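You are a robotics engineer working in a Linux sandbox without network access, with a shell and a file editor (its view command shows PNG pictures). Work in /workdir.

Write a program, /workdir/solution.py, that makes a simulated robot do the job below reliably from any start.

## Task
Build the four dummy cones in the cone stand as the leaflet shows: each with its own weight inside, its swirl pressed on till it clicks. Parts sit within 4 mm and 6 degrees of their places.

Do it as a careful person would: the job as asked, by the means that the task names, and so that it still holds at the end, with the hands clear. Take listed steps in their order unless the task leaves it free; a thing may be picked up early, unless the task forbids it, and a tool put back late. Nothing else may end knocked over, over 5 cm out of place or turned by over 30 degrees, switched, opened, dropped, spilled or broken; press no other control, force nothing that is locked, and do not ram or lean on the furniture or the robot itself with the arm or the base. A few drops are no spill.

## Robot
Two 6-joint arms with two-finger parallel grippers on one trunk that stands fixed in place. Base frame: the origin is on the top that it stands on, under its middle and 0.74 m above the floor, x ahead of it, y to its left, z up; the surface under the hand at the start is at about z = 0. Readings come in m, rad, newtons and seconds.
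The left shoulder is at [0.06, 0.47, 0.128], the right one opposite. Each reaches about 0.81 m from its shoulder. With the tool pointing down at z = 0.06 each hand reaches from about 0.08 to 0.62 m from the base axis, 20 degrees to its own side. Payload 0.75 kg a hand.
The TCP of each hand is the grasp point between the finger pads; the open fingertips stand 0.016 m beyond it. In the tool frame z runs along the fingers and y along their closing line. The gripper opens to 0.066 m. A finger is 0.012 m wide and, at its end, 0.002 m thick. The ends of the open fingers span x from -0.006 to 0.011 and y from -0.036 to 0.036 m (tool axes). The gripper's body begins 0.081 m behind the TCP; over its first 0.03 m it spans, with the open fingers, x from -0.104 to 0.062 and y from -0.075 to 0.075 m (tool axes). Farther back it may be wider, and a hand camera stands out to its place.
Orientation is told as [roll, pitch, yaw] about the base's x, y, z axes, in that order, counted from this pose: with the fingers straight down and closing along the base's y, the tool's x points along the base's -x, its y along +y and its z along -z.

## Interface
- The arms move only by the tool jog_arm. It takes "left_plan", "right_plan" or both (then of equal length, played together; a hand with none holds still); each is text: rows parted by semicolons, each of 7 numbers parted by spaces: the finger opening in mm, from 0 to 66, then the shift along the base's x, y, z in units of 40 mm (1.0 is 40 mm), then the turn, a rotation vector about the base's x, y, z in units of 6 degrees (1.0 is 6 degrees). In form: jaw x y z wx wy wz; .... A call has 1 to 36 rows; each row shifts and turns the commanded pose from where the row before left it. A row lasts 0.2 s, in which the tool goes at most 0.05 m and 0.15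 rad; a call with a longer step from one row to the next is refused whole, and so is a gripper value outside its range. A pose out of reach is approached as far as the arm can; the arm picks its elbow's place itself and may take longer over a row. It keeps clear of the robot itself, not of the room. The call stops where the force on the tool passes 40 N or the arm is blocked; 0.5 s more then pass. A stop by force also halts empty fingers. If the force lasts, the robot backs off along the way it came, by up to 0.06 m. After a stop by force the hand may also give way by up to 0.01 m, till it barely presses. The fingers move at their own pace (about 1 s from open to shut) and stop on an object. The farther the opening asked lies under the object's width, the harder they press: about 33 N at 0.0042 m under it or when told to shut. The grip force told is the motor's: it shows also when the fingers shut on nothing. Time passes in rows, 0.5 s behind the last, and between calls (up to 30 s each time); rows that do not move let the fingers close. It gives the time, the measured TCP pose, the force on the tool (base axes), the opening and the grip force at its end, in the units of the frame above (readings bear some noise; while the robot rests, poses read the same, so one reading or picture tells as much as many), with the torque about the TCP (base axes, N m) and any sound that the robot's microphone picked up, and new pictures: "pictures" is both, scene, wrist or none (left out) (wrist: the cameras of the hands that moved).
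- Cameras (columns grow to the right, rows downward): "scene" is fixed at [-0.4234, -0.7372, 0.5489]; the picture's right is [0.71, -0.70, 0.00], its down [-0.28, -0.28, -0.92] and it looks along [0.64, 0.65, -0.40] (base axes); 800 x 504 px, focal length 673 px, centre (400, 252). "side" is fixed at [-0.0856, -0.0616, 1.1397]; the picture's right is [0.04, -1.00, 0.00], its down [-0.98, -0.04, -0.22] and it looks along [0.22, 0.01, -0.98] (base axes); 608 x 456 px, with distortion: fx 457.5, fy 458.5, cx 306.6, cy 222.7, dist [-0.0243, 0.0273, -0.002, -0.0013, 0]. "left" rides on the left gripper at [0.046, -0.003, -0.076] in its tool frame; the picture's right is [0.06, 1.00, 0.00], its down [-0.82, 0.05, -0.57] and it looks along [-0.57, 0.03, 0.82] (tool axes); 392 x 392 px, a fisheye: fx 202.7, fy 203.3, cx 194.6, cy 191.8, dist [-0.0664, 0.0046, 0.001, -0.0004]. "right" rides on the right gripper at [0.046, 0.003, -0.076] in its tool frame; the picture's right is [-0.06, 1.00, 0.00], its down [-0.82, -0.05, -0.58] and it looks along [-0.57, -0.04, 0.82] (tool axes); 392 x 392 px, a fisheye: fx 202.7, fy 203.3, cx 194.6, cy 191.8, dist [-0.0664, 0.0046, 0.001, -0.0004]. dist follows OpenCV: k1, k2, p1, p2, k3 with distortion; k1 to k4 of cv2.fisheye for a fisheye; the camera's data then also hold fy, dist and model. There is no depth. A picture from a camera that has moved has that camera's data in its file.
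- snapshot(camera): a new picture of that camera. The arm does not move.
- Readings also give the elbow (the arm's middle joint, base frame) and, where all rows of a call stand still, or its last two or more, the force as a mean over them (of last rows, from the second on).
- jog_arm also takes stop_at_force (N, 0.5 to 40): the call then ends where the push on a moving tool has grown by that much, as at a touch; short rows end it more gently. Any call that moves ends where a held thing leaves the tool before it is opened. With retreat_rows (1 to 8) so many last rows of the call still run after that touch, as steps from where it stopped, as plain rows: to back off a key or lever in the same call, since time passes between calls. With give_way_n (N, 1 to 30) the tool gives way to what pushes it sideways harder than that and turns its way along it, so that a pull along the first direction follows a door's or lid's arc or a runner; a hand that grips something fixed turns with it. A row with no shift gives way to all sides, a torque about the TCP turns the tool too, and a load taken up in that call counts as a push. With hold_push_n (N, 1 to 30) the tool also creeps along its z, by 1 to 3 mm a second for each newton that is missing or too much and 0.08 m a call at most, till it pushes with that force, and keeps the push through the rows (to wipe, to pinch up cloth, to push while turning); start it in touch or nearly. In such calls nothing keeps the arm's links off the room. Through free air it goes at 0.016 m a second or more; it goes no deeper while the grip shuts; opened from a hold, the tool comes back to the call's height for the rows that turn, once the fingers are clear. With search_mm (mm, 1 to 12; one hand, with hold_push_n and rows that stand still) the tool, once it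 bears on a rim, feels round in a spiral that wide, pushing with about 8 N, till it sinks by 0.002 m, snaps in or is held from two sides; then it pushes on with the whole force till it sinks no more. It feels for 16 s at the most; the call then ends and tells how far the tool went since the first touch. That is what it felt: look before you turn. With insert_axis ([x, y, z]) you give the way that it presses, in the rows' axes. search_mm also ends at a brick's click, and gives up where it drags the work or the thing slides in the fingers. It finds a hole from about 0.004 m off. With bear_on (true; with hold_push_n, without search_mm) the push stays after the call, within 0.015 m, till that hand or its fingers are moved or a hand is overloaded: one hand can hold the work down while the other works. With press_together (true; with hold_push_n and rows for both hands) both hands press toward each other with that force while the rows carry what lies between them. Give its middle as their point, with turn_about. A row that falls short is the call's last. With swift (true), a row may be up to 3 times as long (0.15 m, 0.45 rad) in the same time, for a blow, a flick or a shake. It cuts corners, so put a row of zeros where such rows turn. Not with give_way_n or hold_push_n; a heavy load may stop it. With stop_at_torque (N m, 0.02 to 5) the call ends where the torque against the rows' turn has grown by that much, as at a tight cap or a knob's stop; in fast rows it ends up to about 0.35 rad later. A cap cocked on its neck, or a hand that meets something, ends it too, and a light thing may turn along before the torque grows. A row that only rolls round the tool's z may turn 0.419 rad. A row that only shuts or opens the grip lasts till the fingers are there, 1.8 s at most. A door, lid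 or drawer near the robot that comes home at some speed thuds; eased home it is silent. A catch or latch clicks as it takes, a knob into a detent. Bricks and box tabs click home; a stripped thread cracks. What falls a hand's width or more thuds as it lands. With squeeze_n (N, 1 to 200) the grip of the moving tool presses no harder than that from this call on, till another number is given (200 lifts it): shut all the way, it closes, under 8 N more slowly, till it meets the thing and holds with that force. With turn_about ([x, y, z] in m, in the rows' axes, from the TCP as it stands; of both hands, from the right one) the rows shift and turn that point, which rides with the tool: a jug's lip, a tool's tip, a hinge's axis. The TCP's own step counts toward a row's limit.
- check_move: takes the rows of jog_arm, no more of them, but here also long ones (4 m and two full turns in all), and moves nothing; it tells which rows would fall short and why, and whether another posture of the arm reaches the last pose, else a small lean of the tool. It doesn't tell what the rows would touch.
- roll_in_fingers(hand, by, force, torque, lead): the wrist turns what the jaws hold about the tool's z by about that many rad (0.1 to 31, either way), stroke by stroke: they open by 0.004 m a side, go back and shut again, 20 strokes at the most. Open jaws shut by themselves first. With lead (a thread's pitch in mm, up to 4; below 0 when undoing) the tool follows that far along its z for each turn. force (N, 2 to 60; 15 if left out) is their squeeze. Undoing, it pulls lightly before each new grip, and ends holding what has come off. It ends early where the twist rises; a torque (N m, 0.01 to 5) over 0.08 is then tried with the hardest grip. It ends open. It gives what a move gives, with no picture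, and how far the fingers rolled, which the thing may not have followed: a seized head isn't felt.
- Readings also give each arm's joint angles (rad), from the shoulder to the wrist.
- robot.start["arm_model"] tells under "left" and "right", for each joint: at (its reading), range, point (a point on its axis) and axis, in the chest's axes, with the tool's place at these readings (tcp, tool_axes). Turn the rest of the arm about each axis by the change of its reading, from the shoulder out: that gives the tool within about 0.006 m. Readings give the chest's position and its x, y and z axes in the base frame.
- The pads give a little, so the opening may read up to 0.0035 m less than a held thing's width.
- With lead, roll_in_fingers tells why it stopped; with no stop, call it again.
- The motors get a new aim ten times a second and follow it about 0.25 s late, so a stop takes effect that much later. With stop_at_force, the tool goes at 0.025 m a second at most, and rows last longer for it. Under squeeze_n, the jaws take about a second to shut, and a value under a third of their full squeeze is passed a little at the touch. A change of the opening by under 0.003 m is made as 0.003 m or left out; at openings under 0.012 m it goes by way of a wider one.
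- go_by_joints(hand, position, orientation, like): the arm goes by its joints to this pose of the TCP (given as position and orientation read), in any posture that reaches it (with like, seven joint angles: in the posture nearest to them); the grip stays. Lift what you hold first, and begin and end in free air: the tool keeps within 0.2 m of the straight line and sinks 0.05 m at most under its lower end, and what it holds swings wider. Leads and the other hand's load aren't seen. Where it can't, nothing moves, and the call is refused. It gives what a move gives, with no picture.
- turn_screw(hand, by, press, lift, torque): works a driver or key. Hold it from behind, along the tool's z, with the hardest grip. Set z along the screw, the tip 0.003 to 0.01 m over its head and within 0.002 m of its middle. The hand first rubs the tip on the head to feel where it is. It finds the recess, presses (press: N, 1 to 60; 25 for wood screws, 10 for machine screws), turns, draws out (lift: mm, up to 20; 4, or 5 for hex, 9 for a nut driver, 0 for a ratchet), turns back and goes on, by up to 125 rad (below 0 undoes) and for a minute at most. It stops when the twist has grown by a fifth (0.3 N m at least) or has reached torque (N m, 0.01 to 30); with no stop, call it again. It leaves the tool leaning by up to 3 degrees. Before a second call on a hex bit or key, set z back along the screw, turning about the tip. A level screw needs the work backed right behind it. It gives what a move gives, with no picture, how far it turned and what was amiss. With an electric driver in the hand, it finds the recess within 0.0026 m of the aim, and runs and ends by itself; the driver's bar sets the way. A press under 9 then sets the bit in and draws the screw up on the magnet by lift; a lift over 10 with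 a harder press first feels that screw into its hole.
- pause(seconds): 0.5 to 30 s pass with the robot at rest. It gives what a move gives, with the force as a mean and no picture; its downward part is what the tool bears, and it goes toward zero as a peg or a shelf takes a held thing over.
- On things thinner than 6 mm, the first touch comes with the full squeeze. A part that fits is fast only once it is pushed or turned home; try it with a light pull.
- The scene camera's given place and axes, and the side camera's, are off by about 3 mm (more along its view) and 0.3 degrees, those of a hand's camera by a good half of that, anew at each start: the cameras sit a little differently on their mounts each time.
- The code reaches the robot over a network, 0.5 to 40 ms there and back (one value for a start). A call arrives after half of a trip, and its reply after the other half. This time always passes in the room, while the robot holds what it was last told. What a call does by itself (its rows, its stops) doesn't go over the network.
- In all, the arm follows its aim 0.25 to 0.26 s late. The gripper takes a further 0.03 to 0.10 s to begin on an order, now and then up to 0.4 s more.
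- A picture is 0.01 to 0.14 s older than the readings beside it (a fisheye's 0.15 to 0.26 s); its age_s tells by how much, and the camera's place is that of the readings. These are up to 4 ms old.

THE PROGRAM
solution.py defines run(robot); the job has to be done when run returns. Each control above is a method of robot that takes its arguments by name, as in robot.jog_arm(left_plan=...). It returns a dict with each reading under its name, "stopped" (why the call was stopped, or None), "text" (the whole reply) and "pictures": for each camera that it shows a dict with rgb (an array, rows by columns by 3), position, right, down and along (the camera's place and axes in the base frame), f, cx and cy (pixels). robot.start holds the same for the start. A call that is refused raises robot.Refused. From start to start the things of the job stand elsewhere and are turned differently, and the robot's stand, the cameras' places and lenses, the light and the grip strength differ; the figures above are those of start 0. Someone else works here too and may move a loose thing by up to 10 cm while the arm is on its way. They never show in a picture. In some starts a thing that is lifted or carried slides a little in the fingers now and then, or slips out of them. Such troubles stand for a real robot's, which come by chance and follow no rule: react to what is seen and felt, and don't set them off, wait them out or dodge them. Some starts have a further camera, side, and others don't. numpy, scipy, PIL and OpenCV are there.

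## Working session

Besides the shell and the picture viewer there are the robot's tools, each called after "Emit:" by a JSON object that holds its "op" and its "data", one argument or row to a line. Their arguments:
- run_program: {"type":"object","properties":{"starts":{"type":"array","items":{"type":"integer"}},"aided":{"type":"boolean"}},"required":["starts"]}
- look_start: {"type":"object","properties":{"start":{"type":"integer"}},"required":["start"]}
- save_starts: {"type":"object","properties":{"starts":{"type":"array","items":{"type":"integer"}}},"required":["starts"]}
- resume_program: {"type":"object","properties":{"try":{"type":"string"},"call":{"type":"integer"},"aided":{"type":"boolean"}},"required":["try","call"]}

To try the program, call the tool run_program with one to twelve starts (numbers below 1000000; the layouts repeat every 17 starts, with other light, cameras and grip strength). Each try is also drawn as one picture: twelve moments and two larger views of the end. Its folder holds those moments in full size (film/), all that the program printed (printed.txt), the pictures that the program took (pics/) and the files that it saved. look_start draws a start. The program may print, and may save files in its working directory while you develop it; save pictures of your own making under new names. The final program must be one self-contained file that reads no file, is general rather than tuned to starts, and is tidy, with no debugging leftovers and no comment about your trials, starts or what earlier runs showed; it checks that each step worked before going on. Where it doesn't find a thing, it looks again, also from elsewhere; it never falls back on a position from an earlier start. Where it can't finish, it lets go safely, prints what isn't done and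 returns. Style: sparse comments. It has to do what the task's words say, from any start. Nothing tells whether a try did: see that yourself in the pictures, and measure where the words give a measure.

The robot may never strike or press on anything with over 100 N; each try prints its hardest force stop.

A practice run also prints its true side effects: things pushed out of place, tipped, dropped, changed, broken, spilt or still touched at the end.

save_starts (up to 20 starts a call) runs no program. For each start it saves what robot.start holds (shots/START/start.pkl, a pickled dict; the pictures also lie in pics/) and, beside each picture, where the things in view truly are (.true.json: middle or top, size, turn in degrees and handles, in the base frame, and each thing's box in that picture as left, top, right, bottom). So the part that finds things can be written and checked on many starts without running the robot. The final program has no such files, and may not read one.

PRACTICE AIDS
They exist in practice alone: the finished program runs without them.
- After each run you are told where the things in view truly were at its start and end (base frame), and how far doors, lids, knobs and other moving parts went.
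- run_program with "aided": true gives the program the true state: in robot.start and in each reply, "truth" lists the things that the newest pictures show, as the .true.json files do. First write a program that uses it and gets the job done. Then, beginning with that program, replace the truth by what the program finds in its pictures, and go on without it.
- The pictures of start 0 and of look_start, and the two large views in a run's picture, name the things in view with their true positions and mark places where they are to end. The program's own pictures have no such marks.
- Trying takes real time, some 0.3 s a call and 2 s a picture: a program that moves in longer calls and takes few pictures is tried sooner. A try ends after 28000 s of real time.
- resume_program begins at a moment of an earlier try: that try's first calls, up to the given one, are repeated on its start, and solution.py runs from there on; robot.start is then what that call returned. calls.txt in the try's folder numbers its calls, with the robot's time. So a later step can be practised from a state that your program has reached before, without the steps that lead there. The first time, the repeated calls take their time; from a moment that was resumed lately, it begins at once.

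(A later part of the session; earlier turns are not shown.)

```bash
cd /workdir && wc -l src/*.py dev/*.py dev/*.sh && cat src/a_geometry.py src/b_picture.py
```

```text
   228 src/a_geometry.py
   288 src/b_picture.py
   208 src/c_arm.py
   313 src/d_world.py
   153 src/e_plan.py
   341 src/f_job.py
    36 dev/an.py
    24 dev/base0.py
    19 dev/cal1.py
    23 dev/cal2.py
    26 dev/cam.py
    26 dev/col.py
    24 dev/e1.py
    10 dev/ed.py
    19 dev/fake.py
    36 dev/fing.py
    32 dev/fr.py
    34 dev/harness.py
    45 dev/lg.py
     8 dev/montage.py
    11 dev/p1.py
     9 dev/plot.py
    17 dev/rep.py
    39 dev/replay.py
    14 dev/show.py
  1565 dev/sol.py
    20 dev/t1.py
    10 dev/t2.py
    13 dev/t3.py
    12 dev/t4.py
    12 dev/t5.py
   118 dev/trk.py
    16 dev/x1.py
     4 dev/build.sh
  3753 total
"""Builds the four dummy cones in their stand: cones, then weights, then swirls."""
from itertools import product

import cv2
import numpy as np
from scipy.optimize import linear_sum_assignment

# The leaflet's build, from the stand's 30 g end to its 160 g end.
WEIGHTS = ("black", "blue", "brass", "steel")
SWIRLS = ("cream", "pink", "green", "brown")

# Parts are bodies of revolution: rows of (radius, height) in metres.
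PROFILES = {
    "cone": np.array([[.0161, .001], [.0198, .046], [.0268, .0538], [.0273, .075]]),
    "weight": np.array([[.0088, .0005], [.0088, .0792]]),
    "brass": np.array([[.0088, .0005], [.0088, .02], [.0055, .0205], [.0055, .0595],
                       [.0088, .06], [.0088, .0792]]),
    "swirl": np.array([[.0215, 0], [.0225, .0076], [.0266, .0077], [.027, .022],
                       [.0243, .034], [.0174, .047], [.001, .07]]),
}
CONE_HEIGHT, MOUTH_RADIUS = .076, .0233
STAND_TOP, HOLE_RADIUS = .0405, .0194
HOLES = (.12, .04, -.04, -.12)
RACK_TOP, RACK_FLOOR = .0187, .004
POCKETS = (.09, .03, -.03, -.09)
LEAFLET_HALF, LEAFLET_SLOPE = .21, np.array([.15, 0, .263])
BENCH = np.array([[-.14, -.66], [.72, .66]])

# Hue range in degrees and strength range of the log chroma, with the bench as grey.
COLOURS = {
    "cone": (45, 67, .27, 9), "brass": (67, 88, .40, 9), "blue": (-155, -105, .25, 9),
    "cream": (56, 88, .125, .30), "pink": (-40, 6, .20, 9), "green": (95, 135, .20, 9),
    "brown": (12, 45, .16, 9),
}
# Typical redness and yellowness of the parts, in the units of Picture.tone.
TINTS = {"cone": (0, 58, 97), "cream": (0, 16, 41), "pink": (0, 74, 23), "green": (0, -22, 44),
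         "brown": (0, 28, 27)}
UP = np.array([0., 0., 1.])


class Setback(Exception):
    """A step did not work out and may be tried again."""


def unit(v):
    return v / (np.linalg.norm(v, axis=-1, keepdims=True) + 1e-12)


def wrapped(angle):
    return (angle + np.pi) % (2 * np.pi) - np.pi


def rotation(vector):
    return cv2.Rodrigues(np.array(vector, float))[0]


def pose(position=(0, 0, 0), turn=(0, 0, 0)):
    T = np.eye(4)
    T[:3, :3], T[:3, 3] = rotation(turn), position
    return T


def flat_pose(x, y, yaw):
    return pose((x, y, 0), UP * yaw)


def inverse(T):
    return np.linalg.inv(T)


def carried(T, points):
    return np.asarray(points) @ T[:3, :3].T + T[:3, 3]


def nudged(T, twist, pivot=None):
    """T shifted by twist[:3] and turned by twist[3:] about the pivot, in base axes."""
    pivot = T[:3, 3] if pivot is None else pivot
    move = pose(turn=twist[3:])
    move[:3, 3] = pivot + twist[:3] - move[:3, :3] @ pivot
    return move @ T


def twist_between(A, B):
    return np.r_[B[:3, 3] - A[:3, 3], cv2.Rodrigues(B[:3, :3] @ A[:3, :3].T)[0].ravel()]


def raised(T, height):
    return pose(UP * height) @ T


def lean(T):
    return np.arccos(np.clip(T[2, 2], -1, 1))


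def apart(A, B):
    return np.linalg.norm(A[:2, 3] - B[:2, 3])


def on_bench(points, margin=0.):
    return ((points[..., :2] > BENCH[0] + margin) & (points[..., :2] < BENCH[1] - margin)).all(-1)


# Edge models are arrays of rows (point, tangent) that run anticlockwise seen from above.
def circle(centre, radius, count):
    angle = (np.arange(count) + .5) * 2 * np.pi / count
    out = np.stack([np.cos(angle), np.sin(angle), 0 * angle], 1)
    return np.hstack([np.array(centre) + radius * out, out[:, [1, 0, 2]] * (-1, 1, 1)])


def line(a, b, count, margin=0.):
    a, b = np.array(a, float), np.array(b, float)
    share = margin + (1 - 2 * margin) * (np.arange(count) + .5) / count
    return np.hstack([a + share[:, None] * (b - a), np.tile(unit(b - a), (count, 1))])


def rectangle(x0, x1, y0, y1, z, counts, margin=0.):
    corners = [(x0, y0, z), (x1, y0, z), (x1, y1, z), (x0, y1, z)]
    return np.vstack([line(corners[i], corners[(i + 1) % 4], counts[i % 2], margin)
                      for i in range(4)])


def carried_edges(T, edges):
    return np.hstack([carried(T, edges[:, :3]), edges[:, 3:] @ T[:3, :3].T])


def box_distance(points, low, high):
    beyond = np.maximum(np.array(low) - points, points - np.array(high))
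    return np.linalg.norm(np.maximum(beyond, 0), axis=-1) + np.minimum(beyond.max(-1), 0)


def rays_hit(profile, eye, rays, limit=99., grow=0.):
    """Which rays, given in the body's frame, meet it within limit times their length."""
    r0, r1 = profile[:-1, :1] + grow, profile[1:, :1] + grow
    z0, z1 = profile[:-1, 1:], profile[1:, 1:]
    dz = np.where(abs(rays[:, 2]) < 1e-9, 1e-9, rays[:, 2])
    ta, tb = (z0 - eye[2]) / dz, (z1 - eye[2]) / dz
    near, far = np.maximum(np.minimum(ta, tb), 0), np.minimum(np.maximum(ta, tb), limit)
    slope = (r1 - r0) / (z1 - z0)
    radius, spread = r0 + slope * (eye[2] - z0), slope * dz
    a = rays[:, 0] ** 2 + rays[:, 1] ** 2 - spread ** 2
    b = rays[:, :2] @ eye[:2] - radius * spread
    c = eye[:2] @ eye[:2] - radius ** 2
    inside = False
    for t in near, far, np.clip(-b / np.maximum(a, 1e-12), near, far):
        inside = inside | ((a * t + 2 * b) * t + c < 0)
    return (inside & (near < far)).any(0)


SWATCHES = [np.array([-.0423, y + .0229, STAND_TOP]) for y in HOLES]
STAND_EDGES = np.vstack(
    [rectangle(-.0554, .0346, -.166, .166, STAND_TOP, (8, 30)),
     line((-.0311, -.155, STAND_TOP), (-.0311, .155, STAND_TOP), 20)]
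    + [circle((0, y, STAND_TOP), HOLE_RADIUS, 20) for y in HOLES]
    + [rectangle(x - .0067, x + .0067, y - .0067, y + .0067, z, (3, 3), .15)
       for x, y, z in SWATCHES])
RACK_EDGES = rectangle(-.0182, .0182, -.1079, .1079, RACK_TOP, (5, 20), .05)


def finger_section(opening, z):
    """Corners of both fingers' cross-sections at a height of the tool frame."""
    back = min(.0174 - z, .06)
    xs = (-.0012 - .171 * back, .009 + .2 * back)
    ys = (opening / 2, opening / 2 + .0025 + .48 * back)
    return np.array([[(x, side * y, z) for x in xs for y in ys] for side in (1, -1)])


def finger_edges(opening):
    y = opening / 2
    edges = np.vstack([line((-.0124, y, -.048), (-.0012, y, .0174), 16, .04),
                       line((-.0012, y, .0174), (.0085, y, .0174), 8, .15),
                       line((.0095, y, .016), (.022, y, -.024), 14, .08)])
    return np.vstack([edges, edges * (1, -1, 1, -1, 1, -1)])


class Part:
    """A cone, weight or swirl; its pose has the origin at its foot and z along its axis."""

    def __init__(self, name, T, place="bench"):
        self.name, self.pose, self.place = name, T, place
        self.kind = "weight" if name in WEIGHTS else "swirl" if name in SWIRLS else "cone"
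        self.profile = PROFILES.get(name, PROFILES[self.kind])
        self.radius, self.height = self.profile.max(0)
        self.slot, self.home = None, False
        self.doubt, self.seen_in = 1., None
        self.failed_grips = []

    @property
    def middle(self):
        return carried(self.pose, UP * self.height / 2)

    @property
    def upright(self):
        return lean(self.pose) < .3

    def covers(self, eye, rays, limit=99., grow=0.):
        R = self.pose[:3, :3]
        return rays_hit(self.profile, (eye - self.pose[:3, 3]) @ R, rays @ R, limit, grow)

    def distance(self, points):
        local = (points - self.pose[:3, 3]) @ self.pose[:3, :3]
        z = local[..., 2]
        radial = np.hypot(local[..., 0], local[..., 1]) - np.interp(z, *self.profile.T[::-1])
        axial = np.maximum(-z, z - self.height)
        return (np.hypot(np.maximum(radial, 0), np.maximum(axial, 0))
                + np.minimum(np.maximum(radial, axial), 0))

    def edges(self, eye):
        """The edges seen from the eye, and which of them belong to the outline."""
        eye = carried(inverse(self.pose), eye)
        count = 20 if self.kind == "weight" else 40
        pieces = [circle(UP * z, r, count) for r, z in self.profile if r > .003]
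        bearing, distance = np.arctan2(eye[1], eye[0]), np.hypot(*eye[:2]) + 1e-9
        for (r0, z0), (r1, z1) in zip(self.profile[:-1], self.profile[1:]):
            cosine = (r0 + (r1 - r0) / (z1 - z0) * (eye[2] - z0)) / distance
            if abs(cosine) < .98 and z1 - z0 > .005:
                for angle in bearing + np.arccos(cosine) * np.array([1, -1]):
                    out = np.array([np.cos(angle), np.sin(angle), 0])
                    pieces.append(line(out * r0 + UP * z0, out * r1 + UP * z1,
                                       int(3 + (z1 - z0) / .008)))
        edges = np.vstack(pieces)
        edges = edges[~rays_hit(self.profile, eye, edges[:, :3] - eye, grow=-1e-4)]
        outline = len(edges)
        if eye[2] > self.height + .01 and self.kind == "cone":
            edges = np.vstack([edges, circle(UP * .0753, MOUTH_RADIUS, count)])
        if eye[2] > self.height + .01 and self.kind == "weight":
            top = circle(UP * self.height, self.radius - .0004, count)
            edges = np.vstack([edges, top[top[:, :2] @ eye[:2] > 0]])
        return carried_edges(self.pose, edges), np.arange(len(edges)) < outline


SWEEP_CELL = .004
SWEEP_X, SWEEP_Y = (np.arange(low, high, SWEEP_CELL) for low, high in BENCH.T)
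SWEEP_YAW = np.radians(np.arange(-30, 31, 2))


def peaks(scores, count):
    """The best (x, y, yaw) of a sweep."""
    scores, best = scores.copy(), []
    for _ in range(count):
        k, i, j = np.unravel_index(scores.argmax(), scores.shape)
        best.append(np.array([SWEEP_X[i], SWEEP_Y[j], SWEEP_YAW[k]]))
        scores[:, max(i - 3, 0):i + 4, max(j - 3, 0):j + 4] = 0
    return best


class Picture:
    """A camera picture with its pose, its colour classes and an edge finder."""

    lens_rays = {}

    def __init__(self, data):
        self.rgb = np.asarray(data["rgb"], np.float32)
        self.size = self.rgb.shape[:2]
        self.focal = np.array([data["f"], data.get("fy", data["f"])])
        self.fisheye = data.get("model") == "fisheye"
        self.centre = np.array([data["cx"], data["cy"]]) + .3
        self.dist = np.r_[data.get("dist", ()), np.zeros(5)][:5]
        u, _, v = np.linalg.svd(np.array([data["right"], data["down"], data["along"]]).T)
        self.pose = pose(data["position"])
        self.pose[:3, :3] = u @ v
        lens = (self.size, *self.focal, *self.centre, *self.dist)
        if lens not in self.lens_rays:
            self.lens_rays[lens] = self.unproject()
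        self.rays = self.lens_rays[lens]
        self.clear = np.zeros(self.size, np.uint8)
        if self.fisheye:
            cv2.circle(self.clear, tuple(map(int, self.centre)), int(.98 * self.focal[0]), 1, -1)
        else:
            self.clear[:] = 1

    @property
    def eye(self):
        return self.pose[:3, 3]

    def unproject(self):
        rows, columns = np.indices(self.size)
        pixels = np.stack([columns, rows], -1)
        guess = (pixels - self.centre) / self.focal
        for _ in range(6):
            if self.fisheye:
                angle = np.linalg.norm(guess, axis=-1, keepdims=True)
                rays = np.concatenate([unit(guess) * np.sin(angle), np.cos(angle)], -1)
            else:
                rays = unit(np.concatenate([guess, np.ones((*self.size, 1))], -1))
            guess = guess + (pixels - self.through_lens(rays)) / self.focal
        return rays

    def through_lens(self, local):
        k = self.dist
        if self.fisheye:
            angle = np.arctan2(np.hypot(local[..., :1], local[..., 1:2]), local[..., 2:])
            bent = angle * np.polyval([k[3], k[2], k[1], k[0], 1], np.minimum(angle, 1.6) ** 2)
            return unit(local[..., :2]) * bent * self.focal + self.centre
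        flat = np.clip(local[..., :2] / np.maximum(local[..., 2:], 1e-6), -2, 2)
        r2 = (flat ** 2).sum(-1, keepdims=True)
        skew = k[[3, 2]]
        gain = np.polyval([k[4], k[1], k[0], 1], r2) + 2 * (flat * skew).sum(-1, keepdims=True)
        return (flat * gain + r2 * skew) * self.focal + self.centre

    def project(self, points):
        return self.through_lens((points - self.eye) @ self.pose[:3, :3])

    def rays_at(self, rows, columns):
        return self.rays[rows, columns] @ self.pose[:3, :3].T

    def at_height(self, rays, z):
        return self.eye + rays * (z - self.eye[2]) / np.minimum(rays[..., 2:], -1e-3)

    @staticmethod
    def sample(image, pixels):
        pixels = np.atleast_2d(pixels).astype(np.float32)
        grid = pixels if pixels.ndim == 3 else pixels[None]
        values = cv2.remap(image, grid, None, cv2.INTER_LINEAR)
        return values if pixels.ndim == 3 else values[0]

    def hide_gripper(self, tool, opening):
        sections = np.array([self.project(carried(tool, finger_section(opening, z)))
                             for z in np.linspace(.0174, -.07, 9)])
        covered = np.zeros(self.size, np.uint8)
        for lower, upper in zip(sections[:-1], sections[1:]):
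            for corners in np.concatenate([lower, upper], 1):
                cv2.fillConvexPoly(covered, cv2.convexHull(corners.round().astype(np.int32)), 1)
        covered[self.rays @ (self.pose[:3, :3].T @ tool[:3, :3] @ (.26, 0, 1)) < 0] = 1
        self.clear[cv2.dilate(covered, np.ones((3, 3))) > 0] = 0

    def balance(self):
        """Takes the bench for grey and works out tones and hues from that."""
        soft = cv2.GaussianBlur(self.rgb, (0, 0), .8) + 8
        ground = self.at_height(self.rays[::4, ::4] @ self.pose[:3, :3].T, 0)[..., :2]
        bench = ((ground > BENCH[0] + .1) & (ground < BENCH[1] - .2)).all(-1)
        samples = soft[::4, ::4]
        plain = ((self.clear[::4, ::4] > 0) & (samples.max(-1) < 1.3 * samples.min(-1))
                 & (samples.mean(-1) > 70))
        pool = next(samples[m] for m in (bench & plain, plain, plain | True) if m.sum() > 100)
        grey = np.median(pool / pool.mean(1, keepdims=True), 0) * np.median(pool.mean(1))
        r, g, b = np.moveaxis(self.rgb * (140 / grey), -1, 0)
        self.tone = np.stack([(r + g + b) / 3, 1.5 * (r - g), 1.5 * ((r + g) / 2 - b)], -1)
        r, g, b = np.moveaxis(np.log(soft / grey), -1, 0)
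        self.light = (r + g + b) / 3
        self.hue, self.chroma = np.degrees(np.arctan2(g - b, r - g)), np.hypot(g - b, r - g)

    def coloured(self, name):
        if name == "black":
            return (self.chroma < .16) & (self.light < -.6)
        if name == "steel":
            return (self.chroma < .125) & (self.light >= -.6)
        hue0, hue1, low, high = COLOURS[name]
        return (self.hue > hue0) & (self.hue <= hue1) & (self.chroma > low) & (self.chroma < high)

    def trace(self, edges):
        """Pixels and unit normals of model edges."""
        pixels = self.project(edges[:, :3])
        along = unit(self.project(edges[:, :3] + 1e-4 * edges[:, 3:]) - pixels)
        return pixels, along[:, ::-1] * (-1, 1)

    def slopes(self, points, normals):
        """How many pixels a metre along each base axis moves the points along their normals."""
        shifted = self.project(points[:, None] + 1e-5 * np.eye(3))
        return ((shifted - self.project(points)[:, None]) * normals[:, None]).sum(-1) / 1e-5

    def find_edges(self, pixels, normals, reach, change=None):
        """The best edge within reach along each normal and its weight.

        Where change is not zero, the tone has to change that way along the normal.
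        """
        steps = np.arange(-np.ceil(reach) - 1, np.ceil(reach) + 1.1, .5)
        track = pixels[:, None] + steps[:, None] * normals[:, None]
        aside = .7 * normals[:, None, ::-1] * (1, -1)
        tones = sum(self.sample(self.tone, track + k * aside) for k in (-1, 0, 1)) / 3
        gradient = tones[:, 2:] - tones[:, :-2]
        strength = np.linalg.norm(gradient, axis=2)
        before, here, after = strength[:, :-2], strength[:, 1:-1], strength[:, 2:]
        clear = self.sample(self.clear, track) > 0
        peak = (here >= before) & (here > after) & (here > 4) & clear[:, :-4] & clear[:, 4:]
        if change is not None:
            peak &= (gradient[:, 1:-1] * change[:, None]).sum(-1) >= change.any(1)[:, None]
        steps = steps[2:-2]
        score = peak * np.sqrt(here) * np.exp(-.5 * (steps / reach) ** 2)
        best = np.arange(len(pixels)), score.argmax(1)
        a, b, c = before[best], here[best], after[best]
        offset = steps[best[1]] + .25 * (a - c) / np.minimum(a - 2 * b + c, -1e-6)
        weight = peak[best] * np.minimum(b / 20, 1)
        return pixels + np.where(peak[best], offset, 0)[:, None] * normals, weight

    def sweep(self, contrasts):
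        """Scores all flat poses for a pattern of (image, point, fainter point, weight)."""
        grid = np.stack(np.meshgrid(SWEEP_X, SWEEP_Y, [0.], indexing="ij"), -1)[:, :, 0]
        pad, maps = int(.3 / SWEEP_CELL), {}

        def shifted(image, point):
            key = id(image), round(point[2], 4)
            if key not in maps:
                pixels = self.project(grid + UP * point[2])
                view = np.where(self.sample(self.clear, pixels), self.sample(image, pixels), np.nan)
                maps[key] = np.pad(view, pad, constant_values=np.nan)
            i, j = np.round(point[:2] / SWEEP_CELL).astype(int) + pad
            return maps[key][i:i + len(SWEEP_X), j:j + len(SWEEP_Y)]

        scores = np.zeros((len(SWEEP_YAW), *grid.shape[:2]), np.float32)
        for score, yaw in zip(scores, SWEEP_YAW):
            R = rotation(UP * yaw)
            for image, strong, faint, weight in contrasts:
                step = np.clip(shifted(image, R @ strong) - shifted(image, R @ faint), -1, 1)
                score += weight * np.where(np.isnan(step), 0, step)
        return scores / sum(contrast[3] for contrast in contrasts)

    def stand_guesses(self):
        blue, gold = (cv2.blur(self.coloured(name).astype(np.float32), (5, 5))
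                      for name in ("blue", "brass"))
        light = cv2.blur(self.light, (3, 3)) / .3
        contrasts = []
        for aside in np.array([(.017, 0, 0), (-.017, 0, 0), (0, .017, 0), (0, -.017, 0)]):
            contrasts += [(blue, SWATCHES[1], SWATCHES[1] + aside, 2),
                          (gold, SWATCHES[2], SWATCHES[2] + aside, 2),
                          (light, SWATCHES[0] + .7 * aside, SWATCHES[0], 1)]
            contrasts += [(light, 1.6 * aside + (0, y, STAND_TOP),
                           .6 * aside + (0, y, STAND_TOP), .5) for y in HOLES]
        return peaks(self.sweep(contrasts), 3)

    def rack_guesses(self):
        marked = np.clip(np.maximum(self.chroma / .4, -self.light / .8), 0, 1)
        light = self.light / .15
        contrasts = []
        for side in 1, -1:
            contrasts += [(marked, (0, y, z), (side * .03, y, z), 1)
                          for y in POCKETS for z in (.03, .08)]
            contrasts += [(light, (side * .013, y, RACK_TOP), (side * .025, y, RACK_TOP), 1)
                          for y in np.linspace(-.1, .1, 9)]
            contrasts += [(light, (side * .014, y, RACK_TOP), (side * .016, y * 1.12, RACK_TOP), 1)
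                          for y in (.103, -.103)]
        return peaks(self.sweep(contrasts), 3)

    def leaflet_scores(self):
        paper = np.minimum(self.light, .3) / .2 + np.clip(self.tone[..., 2], -15, 15) / 15
        contrasts = [(paper, (.006, y, 0), (-.008, y, 0), 1) for y in np.linspace(-.2, .2, 15)]
        for side in 1, -1:
            for share in .05, .15, .3, .45, .6:
                rim = share * LEAFLET_SLOPE + (0, side * LEAFLET_HALF, 0)
                contrasts.append((paper, rim - (0, side * .004, 0), rim + (0, side * .01, 0), 1))
        for y in .135, 0, -.135:
            drawing = .22 * LEAFLET_SLOPE + (0, y, 0)
            contrasts.append((paper, drawing - .17 * LEAFLET_SLOPE, drawing, 1))
        return self.sweep(contrasts)

    def around(self, point, radius, count=1500):
        """Rows, columns and rays of about count pixels that look near a point."""
        towards = (point - self.eye) @ self.pose[:3, :3]
        angle = np.arctan(radius / np.linalg.norm(towards))
        step = max(1, int(angle * self.focal[0] * np.sqrt(np.pi / count) + .5))
        rows, columns = np.nonzero(self.rays[::step, ::step] @ unit(towards) > np.cos(angle))
        rows, columns = rows * step, columns * step
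        return rows, columns, self.rays_at(rows, columns)

    def climb(self, part, rays, votes, moves, pivot=None, scales=(4, 2, 1)):
        """Moves the part by the given twists till its silhouette gathers the most votes."""
        pivot = UP * part.height / 2 if pivot is None else pivot
        best = votes[part.covers(self.eye, rays)].sum()
        for scale in scales:
            for move in [*moves, *-moves] * 2:
                for _ in range(8):
                    before = part.pose
                    part.pose = nudged(before, scale * move, carried(before, pivot))
                    score = votes[part.covers(self.eye, rays)].sum()
                    if score <= best:
                        part.pose = before
                        break
                    best = score
        return best

    def fit(self, part, spread, world, pivot=None, prior=None, reaches=(5, 3, 2, 2)):
        """Fits the part to its edges; the columns of spread are the prior's one-sigma twists.

        Gives the share of the visible edges that were found, and how many those are.
        """
        pivot = pose(UP * part.height / 2 if pivot is None else pivot)
        prior = (part.pose if prior is None else prior) @ pivot
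        stiffness = np.linalg.inv(spread @ spread.T)
        for reach in reaches:
            edges, outline = part.edges(self.eye)
            pixels, normals = self.trace(edges)
            keep = (self.sample(self.clear, pixels) > 0) & ~world.hidden(self.eye, edges[:, :3], part)
            if keep.sum() < 8:
                return 0., 0
            points, pixels, normals = edges[keep, :3], pixels[keep], normals[keep]
            outward = np.sign(((pixels - self.project(part.middle)) * normals).sum(1))
            change = (outward * outline[keep])[:, None] * world.contrast(self.eye, points, part)
            found, strength = self.find_edges(pixels, normals, reach, change)
            error = ((found - pixels) * normals).sum(1)
            slopes, centre = self.slopes(points, normals), (part.pose @ pivot)[:3, 3]
            J = np.hstack([slopes, np.cross(points - centre, slopes)])
            drift, step = twist_between(prior, part.pose @ pivot), np.zeros(6)
            for _ in range(4):
                weight = strength / (1 + ((error - J @ step) * 3 / reach) ** 2) * (2 / reach) ** 2
                step = np.linalg.solve(J.T @ (J * weight[:, None]) + stiffness,
                                       J.T @ (weight * error) - stiffness @ drift)
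            part.pose = nudged(part.pose, step, centre)
        good = (strength > 0) & (abs(error - J @ step) < (1.6 if part.kind == "swirl" else 1))
        return good.mean(), good.sum()

    def fit_fingers(self, opening):
        """Shifts the camera, posed in the tool frame, till the fingers match."""
        edges = finger_edges(opening)
        points, start = edges[:, :3], self.eye.copy()
        for reach in 14, 8, 4, 2, 2:
            pixels, normals = self.trace(edges)
            inside = self.project(points * (0, 1, 0) + (.004, 0, -.01))
            outward = np.sign(((pixels - inside) * normals).sum(1))
            found, strength = self.find_edges(pixels, normals, reach, np.outer(outward, (.1, 0, 0)))
            error, J = ((found - pixels) * normals).sum(1), -self.slopes(points, normals)
            step = np.zeros(3)
            for _ in range(5):
                weight = strength / (1 + ((error - J @ step) * 3 / reach) ** 2)
                step = np.linalg.solve(J.T @ (J * weight[:, None]) + np.eye(3) / .003 ** 2,
                                       J.T @ (weight * error) - (self.eye - start) / .003 ** 2)
            self.pose = pose(step) @ self.pose
        return np.mean((strength > 0) & (abs(error - J @ step) < 1))
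```

```bash
cd /workdir && cat src/c_arm.py src/e_plan.py
```

```text
FINGERS_DOWN = np.diag([-1., 1., -1., 1.])
WIDE_OPEN = .066
# Per joint: how far it trails its aim when it moves (rad), and how stiff it is (N m / rad).
SLACK = np.array([.0015, .007, .004, .0007, .003, .0015])
SLACK_PER_METRE = np.array([0, .027, 0, 0, 0, 0])
STIFFNESS = np.array([150., 450., 450., 40., 100., 40.])
# Prior spread of an arm's errors: joint zeros, sag, base, flange, and the rest at one posture.
ARM_SPREAD = np.r_[.015, .02, .02, .035, .035, .035, .02, .02,
                   [.002] * 3, [.003] * 3, [.001] * 3, [.004] * 3, [.0005] * 3, [.002] * 3]


class Arm:
    """One arm: its readings, its calibration and its moves, which are given as true poses."""

    def __init__(self, robot, side):
        self.robot, self.side = robot, side
        model = robot.start["arm_model"][side]
        points = np.array(model["point"] + [model["tcp"]]) + robot.start["chest position"]
        self.shoulder = points[1]
        self.outward = np.sign(self.shoulder[1])
        self.upper, self.fore, self.hand = np.linalg.norm(np.diff(points[[1, 3, 5, 7]], axis=0),
                                                          axis=1)
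        self.errors = np.zeros(len(ARM_SPREAD))
        self.calibrated = False
        self.mount, self.mount_match = None, -1.
        self.lead = np.zeros(6)
        self.load = np.zeros(6)
        self.jaw = WIDE_OPEN
        self.held, self.hold = None, None
        self.parked = self.clicked = False
        self.read(robot.start)
        self.aim = self.reading

    def read(self, reply):
        self.reply = reply
        roll, pitch, yaw = reply[self.side + "_orientation"]
        self.reading = (pose(reply[self.side + "_position"], UP * yaw) @ pose(turn=(0, pitch, 0))
                        @ pose(turn=(roll, 0, 0)) @ FINGERS_DOWN)
        self.opening = reply[self.side + "_grip_width"]
        self.force = np.array(reply[self.side + "_wrist_force"])  # DEV
        self.clicked |= any(sound in str(reply.get("heard")) for sound in ("snap", "click"))
        if self.held:
            self.held.pose = self.tool @ self.hold

    @property
    def tool(self):
        return self.true_pose(self.reading)

    def wrist(self, T):
        return T[..., :3, 3] - self.hand * T[..., :3, 2]

    def stretch(self, T):
        return np.linalg.norm(self.wrist(T) - self.shoulder, axis=-1)

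    def bearing(self, point):
        return np.arctan2(point[..., 1] - self.shoulder[1], point[..., 0] - self.shoulder[0])

    def roll(self, T):
        """How far the closing line is turned from its place across the arm."""
        return wrapped(np.arctan2(-T[..., 0, 1], T[..., 1, 1]) - self.bearing(T[..., :3, 3]))

    def polar(self, T):
        """A tool pose as bearing, radius, height, two leans and the roll."""
        bearing = self.bearing(T[:3, 3])
        R = rotation(-UP * bearing) @ (T @ FINGERS_DOWN)[:3, :3]
        swing = unit(np.cross(UP, R[:, 2])) * lean(R)
        spun = rotation(-swing) @ R
        return np.r_[bearing, np.linalg.norm(T[:2, 3] - self.shoulder[:2]), T[2, 3], swing[:2],
                     np.arctan2(spun[1, 0], spun[0, 0])]

    def from_polar(self, values):
        bearing, radius, height, sideways, outward, roll = values
        return (pose(self.shoulder * (1, 1, 0), UP * bearing)
                @ pose((radius, 0, height), (sideways, outward, 0))
                @ pose(turn=UP * roll) @ FINGERS_DOWN)

    def within_reach(self, T):
        """The pose with the fingers leaning outward as far as is needed to reach it."""
        across = np.cross(unit((T[:3, 3] - self.shoulder) * (1, 1, 0)), UP)
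        for _ in range(80):
            if self.stretch(T) <= REACH + .002:
                break
            T = nudged(T, np.r_[0, 0, 0, across * .01])
        return T

    def joints(self, T):
        """The six joints' axes and a point on each, for a tool pose."""
        wrist = self.wrist(T)
        out = unit(wrist - self.shoulder)
        across = unit(np.array([-out[1], out[0], 0]))
        length = min(self.stretch(T), self.upper + self.fore - .002)
        along = (self.upper ** 2 - self.fore ** 2 + length ** 2) / (2 * length)
        elbow = (self.shoulder + out * along
                 + np.cross(out, across) * np.sqrt(self.upper ** 2 - along ** 2))
        forearm = unit(wrist - elbow)
        return (np.array([UP, across, across, forearm, unit(np.cross(forearm, T[:3, 2])), T[:3, 2]]),
                np.array([self.shoulder, self.shoulder, elbow, wrist, wrist, wrist]))

    def jacobian(self, T):
        axes, points = self.joints(T)
        return np.hstack([np.cross(axes, T[:3, 3] - points), axes]).T

    def true_pose(self, reading, errors=None, joints=None):
        errors = self.errors if errors is None else errors
        axes, points = joints or self.joints(reading)
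        offsets = errors[:6].copy()
        offsets[1:3] += errors[6:8] * np.linalg.norm((points[3] - points[1:3])[:, :2], axis=1)
        T = reading @ pose(errors[14:17], errors[17:20])
        for axis, point, offset in zip(axes[::-1], points[::-1], offsets[::-1]):
            T = nudged(T, np.concatenate([(0, 0, 0), axis * offset]), point)
        return nudged(nudged(T, errors[8:14], self.shoulder), errors[20:26])

    def reading_for(self, T):
        reading = T
        for _ in range(3):
            reading = nudged(reading, twist_between(self.true_pose(reading), T))
        return reading

    def plan_text(self, twists):
        rows = [np.r_[self.jaw * 1000, t[:3] / .04, np.degrees(t[3:]) / 6] for t in twists]
        return {self.side + "_plan": ";".join(" ".join("%.5f" % v for v in row) for row in rows)}

    def jog(self, twists, picture=False, **options):
        rows = []
        for twist in twists:
            count = int(max(np.linalg.norm(twist[:3]) / .049, np.linalg.norm(twist[3:]) / .147)) + 1
            rows += [twist / count] * count
        rows += [np.zeros(6)] * (2 if picture else 0)
        while rows:
            batch, rows = rows[:36], rows[36:]
            if picture and not rows:
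                options["pictures"] = "wrist"
            self.read(self.robot.jog_arm(**self.plan_text(batch), **options))
            if self.reply["stopped"] or "out of reach" in self.reply["text"]:
                self.aim, self.lead, self.load = self.reading, np.zeros(6), np.zeros(6)
                return False
        return True

    def move(self, path, touching=False, push=0., **options):
        """Follows true poses, leading each joint by its slack and by the give under a push.

        The move also makes up for the error at its start, but in touch not for that in height.
        """
        last = raised(self.reading, touching * (self.aim[2, 3] - self.reading[2, 3]))
        twists = []
        for T in path:
            aim = self.reading_for(T)
            twist, J = twist_between(last, aim), self.jacobian(aim)
            slack, load = SLACK + SLACK_PER_METRE * self.polar(aim)[1], J[2] * -push / STIFFNESS
            turns = np.linalg.solve(J, twist) + load - self.load
            lead = np.clip(self.lead + slack * (turns / .0018) ** 3, -slack, slack)
            twists.append(twist + J @ (lead - self.lead + load - self.load))
            last, self.lead, self.load = aim, lead, load
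        self.aim = last
        return self.jog(twists, **options)

    def straight(self, target, step=.02, touching=False):
        start = self.true_pose(self.aim if touching else self.reading)
        twist = twist_between(start, target)
        count = int(max(np.linalg.norm(twist[:3]) / step, np.linalg.norm(twist[3:]) / .08)) + 1
        return [nudged(start, twist * (i + 1) / count) for i in range(count)]

    def go(self, target, step=.02, touching=False, **options):
        return self.move(self.straight(target, step, touching), touching, **options)

    def settle(self, target, tolerance=.001, tip=0., tries=6):
        """Corrects the pose till the point tip metres below the tool is within tolerance."""
        for attempt in range(tries + 1):
            error = twist_between(self.tool, target)
            off = error[:3] + np.cross(error[3:], -UP * tip)
            _note('settle', attempt, off * 1e3, np.degrees(error[3:]))  # DEV
            if (np.linalg.norm(off * (1, 1, .6)) < tolerance
                    and np.linalg.norm(error[3:5]) < .015):
                return
            if attempt < tries and not self.go(target):
                raise Setback("the %s arm was stopped" % self.side)
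        if np.linalg.norm(off) > .004:
            raise Setback("the %s arm does not get to its place" % self.side)

    def lift(self, height, **options):
        steps = np.linspace(0, height, int(height / .008) + 2)[1:]
        return self.move([self.within_reach(raised(self.tool, h)) for h in steps], **options)

    def grips(self):
        return bool(self.held) and self.opening > 1.3 * self.held.radius

    def set_jaw(self, opening, **options):
        self.jaw = min(opening, WIDE_OPEN)
        return self.jog([np.zeros(6)] * 2, **options)

    def picture(self):
        """The hand camera's picture for the latest readings, posed as calibrated so far."""
        pictures = self.reply.get("pictures") or {}
        if self.side not in pictures:
            pictures = self.robot.snapshot(camera=self.side)["pictures"]
        self.reply = {**self.reply, "pictures": None}
        picture = Picture(pictures[self.side])
        picture.balance()
        if not self.calibrated and self.opening > .06:
            picture.pose = inverse(self.reading) @ picture.pose
            match = picture.fit_fingers(self.opening)
            if match > self.mount_match:
                self.mount, self.mount_match = picture.pose, match
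        picture.pose = self.tool @ self.mount
        picture.hide_gripper(self.tool, self.opening)
        return picture


PAD = np.array([.004, 0, .009])
GRIP_HEIGHT = {"cone": .065, "weight": .071, "swirl": .019}
OPENING = {"cone": WIDE_OPEN, "weight": .036, "swirl": WIDE_OPEN}
RELEASE = {"cone": .064, "weight": .024, "swirl": .064}
# Height of a part's foot when it is home, and where it enters its seat.
SEAT = {"cone": .005, "weight": .009, "swirl": .073}
ENTRY = {"cone": STAND_TOP, "weight": .081, "swirl": .089}
REACH, NEAREST, MOST_ROLL = .592, .125, 2.4
TILTS = np.radians([-20, -10, 0, 5, 10, 15, 20, 25, 30, 35, 40])
SPINS = np.radians(np.arange(0, 360, 15))
RELAY_COST = 2.5


def grasp(kind, tilt=0., spin=0.):
    """The tool pose in a part's frame; tilt turns the hand about its closing line."""
    return (pose(UP * GRIP_HEIGHT[kind], UP * spin) @ pose(turn=(0, -tilt, 0))
            @ FINGERS_DOWN @ pose(-PAD))


def hand_shape(opening):
    """Spheres that cover the hand, as rows of (centre, radius) in the tool frame."""
    corners = np.array([finger_section(opening, z) for z in (.0174, 0, -.018, -.036, -.055)])
    fingers = np.vstack([corners.reshape(-1, 3), corners[:, :, 1::2].mean(2).reshape(-1, 3)])
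    rail = [(x, y, -.082, .012) for x in (-.02, .015) for y in np.linspace(-.065, .065, 9)]
    body = [(.052, 0, -.082, .018), (-.07, 0, -.112, .028), (-.098, 0, -.112, .028),
            (0, 0, -.14, .045), (0, 0, -.2, .045)]
    return np.vstack([np.c_[fingers, np.zeros(len(fingers))], rail, body])


class Planner:
    """Chooses hands, grips and ways that keep clear of what stands on the bench."""

    def __init__(self, world):
        self.world = world

    def clearance(self, poses, spheres, but=()):
        points = poses[..., None, :3, 3] + spheres[:, :3] @ poses[..., :3, :3].swapaxes(-1, -2)
        distance = np.minimum(self.world.distance(points, but), points[..., 2] + .006)
        return (distance - spheres[:, 3]).min(-1)

    def costs(self, arm, poses, opening, rise, but):
        """How awkward tool poses are that are approached from rise metres above."""
        stretch = np.maximum(arm.stretch(poses), arm.stretch(raised(poses, rise)))
        radius = np.linalg.norm((arm.wrist(poses) - arm.shoulder)[..., :2], axis=-1)
        roll = arm.roll(poses)
        usable = (stretch < REACH) & (radius > NEAREST) & (abs(roll) < MOST_ROLL)
        room = np.zeros(usable.shape)
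        room[usable] = self.clearance(poses[usable], hand_shape(opening), but)
        cost = (6 * (1 + poses[..., 2, 2]) + .15 * roll ** 2
                + (np.maximum(stretch - .56, 0) / .03) ** 2
                + (np.maximum(.014 - room, 0) / .006) ** 2)
        return np.where(room > .001, cost, np.inf)

    def best_spins(self, arm, kind, T, opening, rise, but):
        """For each tilt the cheapest spin about a part standing at T, and its cost."""
        poses = T @ np.array([[grasp(kind, tilt, spin) for spin in SPINS] for tilt in TILTS])
        costs = self.costs(arm, poses, opening, rise, but)
        return SPINS[costs.argmin(1)], costs.min(1)

    def seat(self, kind, slot):
        return pose(self.world.hole(slot)[:3, 3] + UP * SEAT[kind])

    def in_slot(self, slot):
        return [p for p in self.world.parts if p.place == "stand" and p.slot == slot]

    def with_(self, part):
        return self.in_slot(part.slot) if part.place == "stand" else [part]

    def free_spots(self, part, arms, count=8):
        """Places on the bench with room around them, as near to these arms as can be."""
        xs, ys = np.meshgrid(np.arange(.08, .5, .02), np.arange(-.3, .31, .02))
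        spots = np.c_[xs.ravel(), ys.ravel(), np.zeros(xs.size)]
        room = np.minimum(*(self.world.distance(spots + UP * z, [part]) for z in (.002, .06)))
        far = np.max([np.linalg.norm(spots - arm.shoulder, axis=1) for arm in arms], 0)
        rank = np.where(room > .042, far - np.minimum(room, .08), np.inf)
        best = []
        while len(best) < count and np.isfinite(rank.min()):
            best.append(spots[rank.argmin()])
            rank[np.linalg.norm(spots - best[-1], axis=1) < .05] = np.inf
        return [pose(spot) for spot in best]

    def plan(self, part, slot):
        """The next leg of a part's way to a slot: (cost, arm, tilt, spin, spot).

        The spot is where the part is set down for another grip, or None if it goes straight in.
        """
        kind, arms = part.kind, self.world.arms
        seat, rise = self.seat(kind, slot), ENTRY[kind] - SEAT[kind] + .012
        picks = {arm: self.best_spins(arm, kind, pose(part.pose[:3, 3]), OPENING[kind], .04,
                                      self.with_(part)) for arm in arms}
        for arm, tilt in part.failed_grips:
            picks[arm][1][:] += .5 + np.exp(-((TILTS - tilt) / .1) ** 2)
        places = {arm: self.best_spins(arm, kind, seat, RELEASE[kind], rise,
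                                       [part] + self.in_slot(slot))[1] for arm in arms}

        def options(ends, extra, spot):
            for arm in arms:
                total = picks[arm][1] + ends[arm]
                k = total.argmin()
                yield total[k] + extra, arm, TILTS[k], picks[arm][0][k], spot

        plans = list(options(places, 0, None))
        if min(plan[0] for plan in plans) > RELAY_COST:
            for spot in self.free_spots(part, arms):
                there = {arm: self.best_spins(arm, kind, spot, OPENING[kind], .04, [part])[1]
                         for arm in arms}
                rest = min((there[arm] + places[arm]).min() for arm in arms)
                plans += options(there, RELAY_COST + rest, spot)
        return min(plans, key=lambda plan: plan[0])

    def put_pose(self, arm, foot, rise, but):
        """The best turn for setting the held part upright with its foot at a point."""
        stands = np.array([pose(foot, UP * spin) for spin in SPINS])
        costs = self.costs(arm, stands @ inverse(arm.hold), RELEASE[arm.held.kind], rise,
                           [arm.held] + but)
        _note('put cost', costs.min())  # DEV
        return stands[costs.argmin()] if np.isfinite(costs.min()) else None

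    def allows(self, arm, T, rise, but):
        room = self.clearance(T, hand_shape(RELEASE[arm.held.kind]), [arm.held] + but)
        return room > 0 and arm.stretch(raised(T, rise)) < REACH + .005

    def route(self, arm, target):
        """Up, round the arm's base and down again, as low as leaves room to spare."""
        start, spheres = arm.tool, hand_shape(max(arm.opening, arm.jaw))
        if arm.held:
            heights = np.linspace(.015, arm.held.height - .015, 4)
            radii = np.maximum(np.interp(heights, *arm.held.profile.T[::-1]), .015)
            spheres = np.vstack([spheres, np.c_[carried(arm.hold, np.outer(heights, UP)), radii]])
        first, last = arm.polar(start), arm.polar(target)
        pace = np.array([.03 / max(first[1], last[1]), .03, .03, .1, .1, .1])
        routes = []
        for level in np.arange(min(first[2], last[2]), .33, .02):
            corners = np.array([first, first, last, last])
            corners[1:3, 2] = np.maximum(corners[1:3, 2], level)
            legs = [[arm.within_reach(arm.from_polar(step)) for step in
                     np.linspace(a, b, int(np.ceil(np.linalg.norm((b - a) / pace))) + 1)[1:]]
                    for a, b in zip(corners[:-1], corners[1:])]
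            across = legs[0][-1:] + legs[1] or [target]
            room = self.clearance(np.array(across), spheres, [arm.held]).min()
            lowest = min((carried(T, spheres[:, :3])[:, 2] - spheres[:, 3]).min() for T in across)
            if apart(start, target) > .04:
                room = min(room, lowest - CONE_HEIGHT + .006)
            routes.append((room, sum(legs, [])))
            if room > (.02 if apart(start, target) > .04 else .005):
                break
        room, path = max(routes, key=lambda route: route[0])
        _note('route', round(level, 2), round(room * 1e3), len(path))  # DEV
        if room < 0:
            raise Setback("there is no free way for the %s arm" % arm.side)
        return path
```

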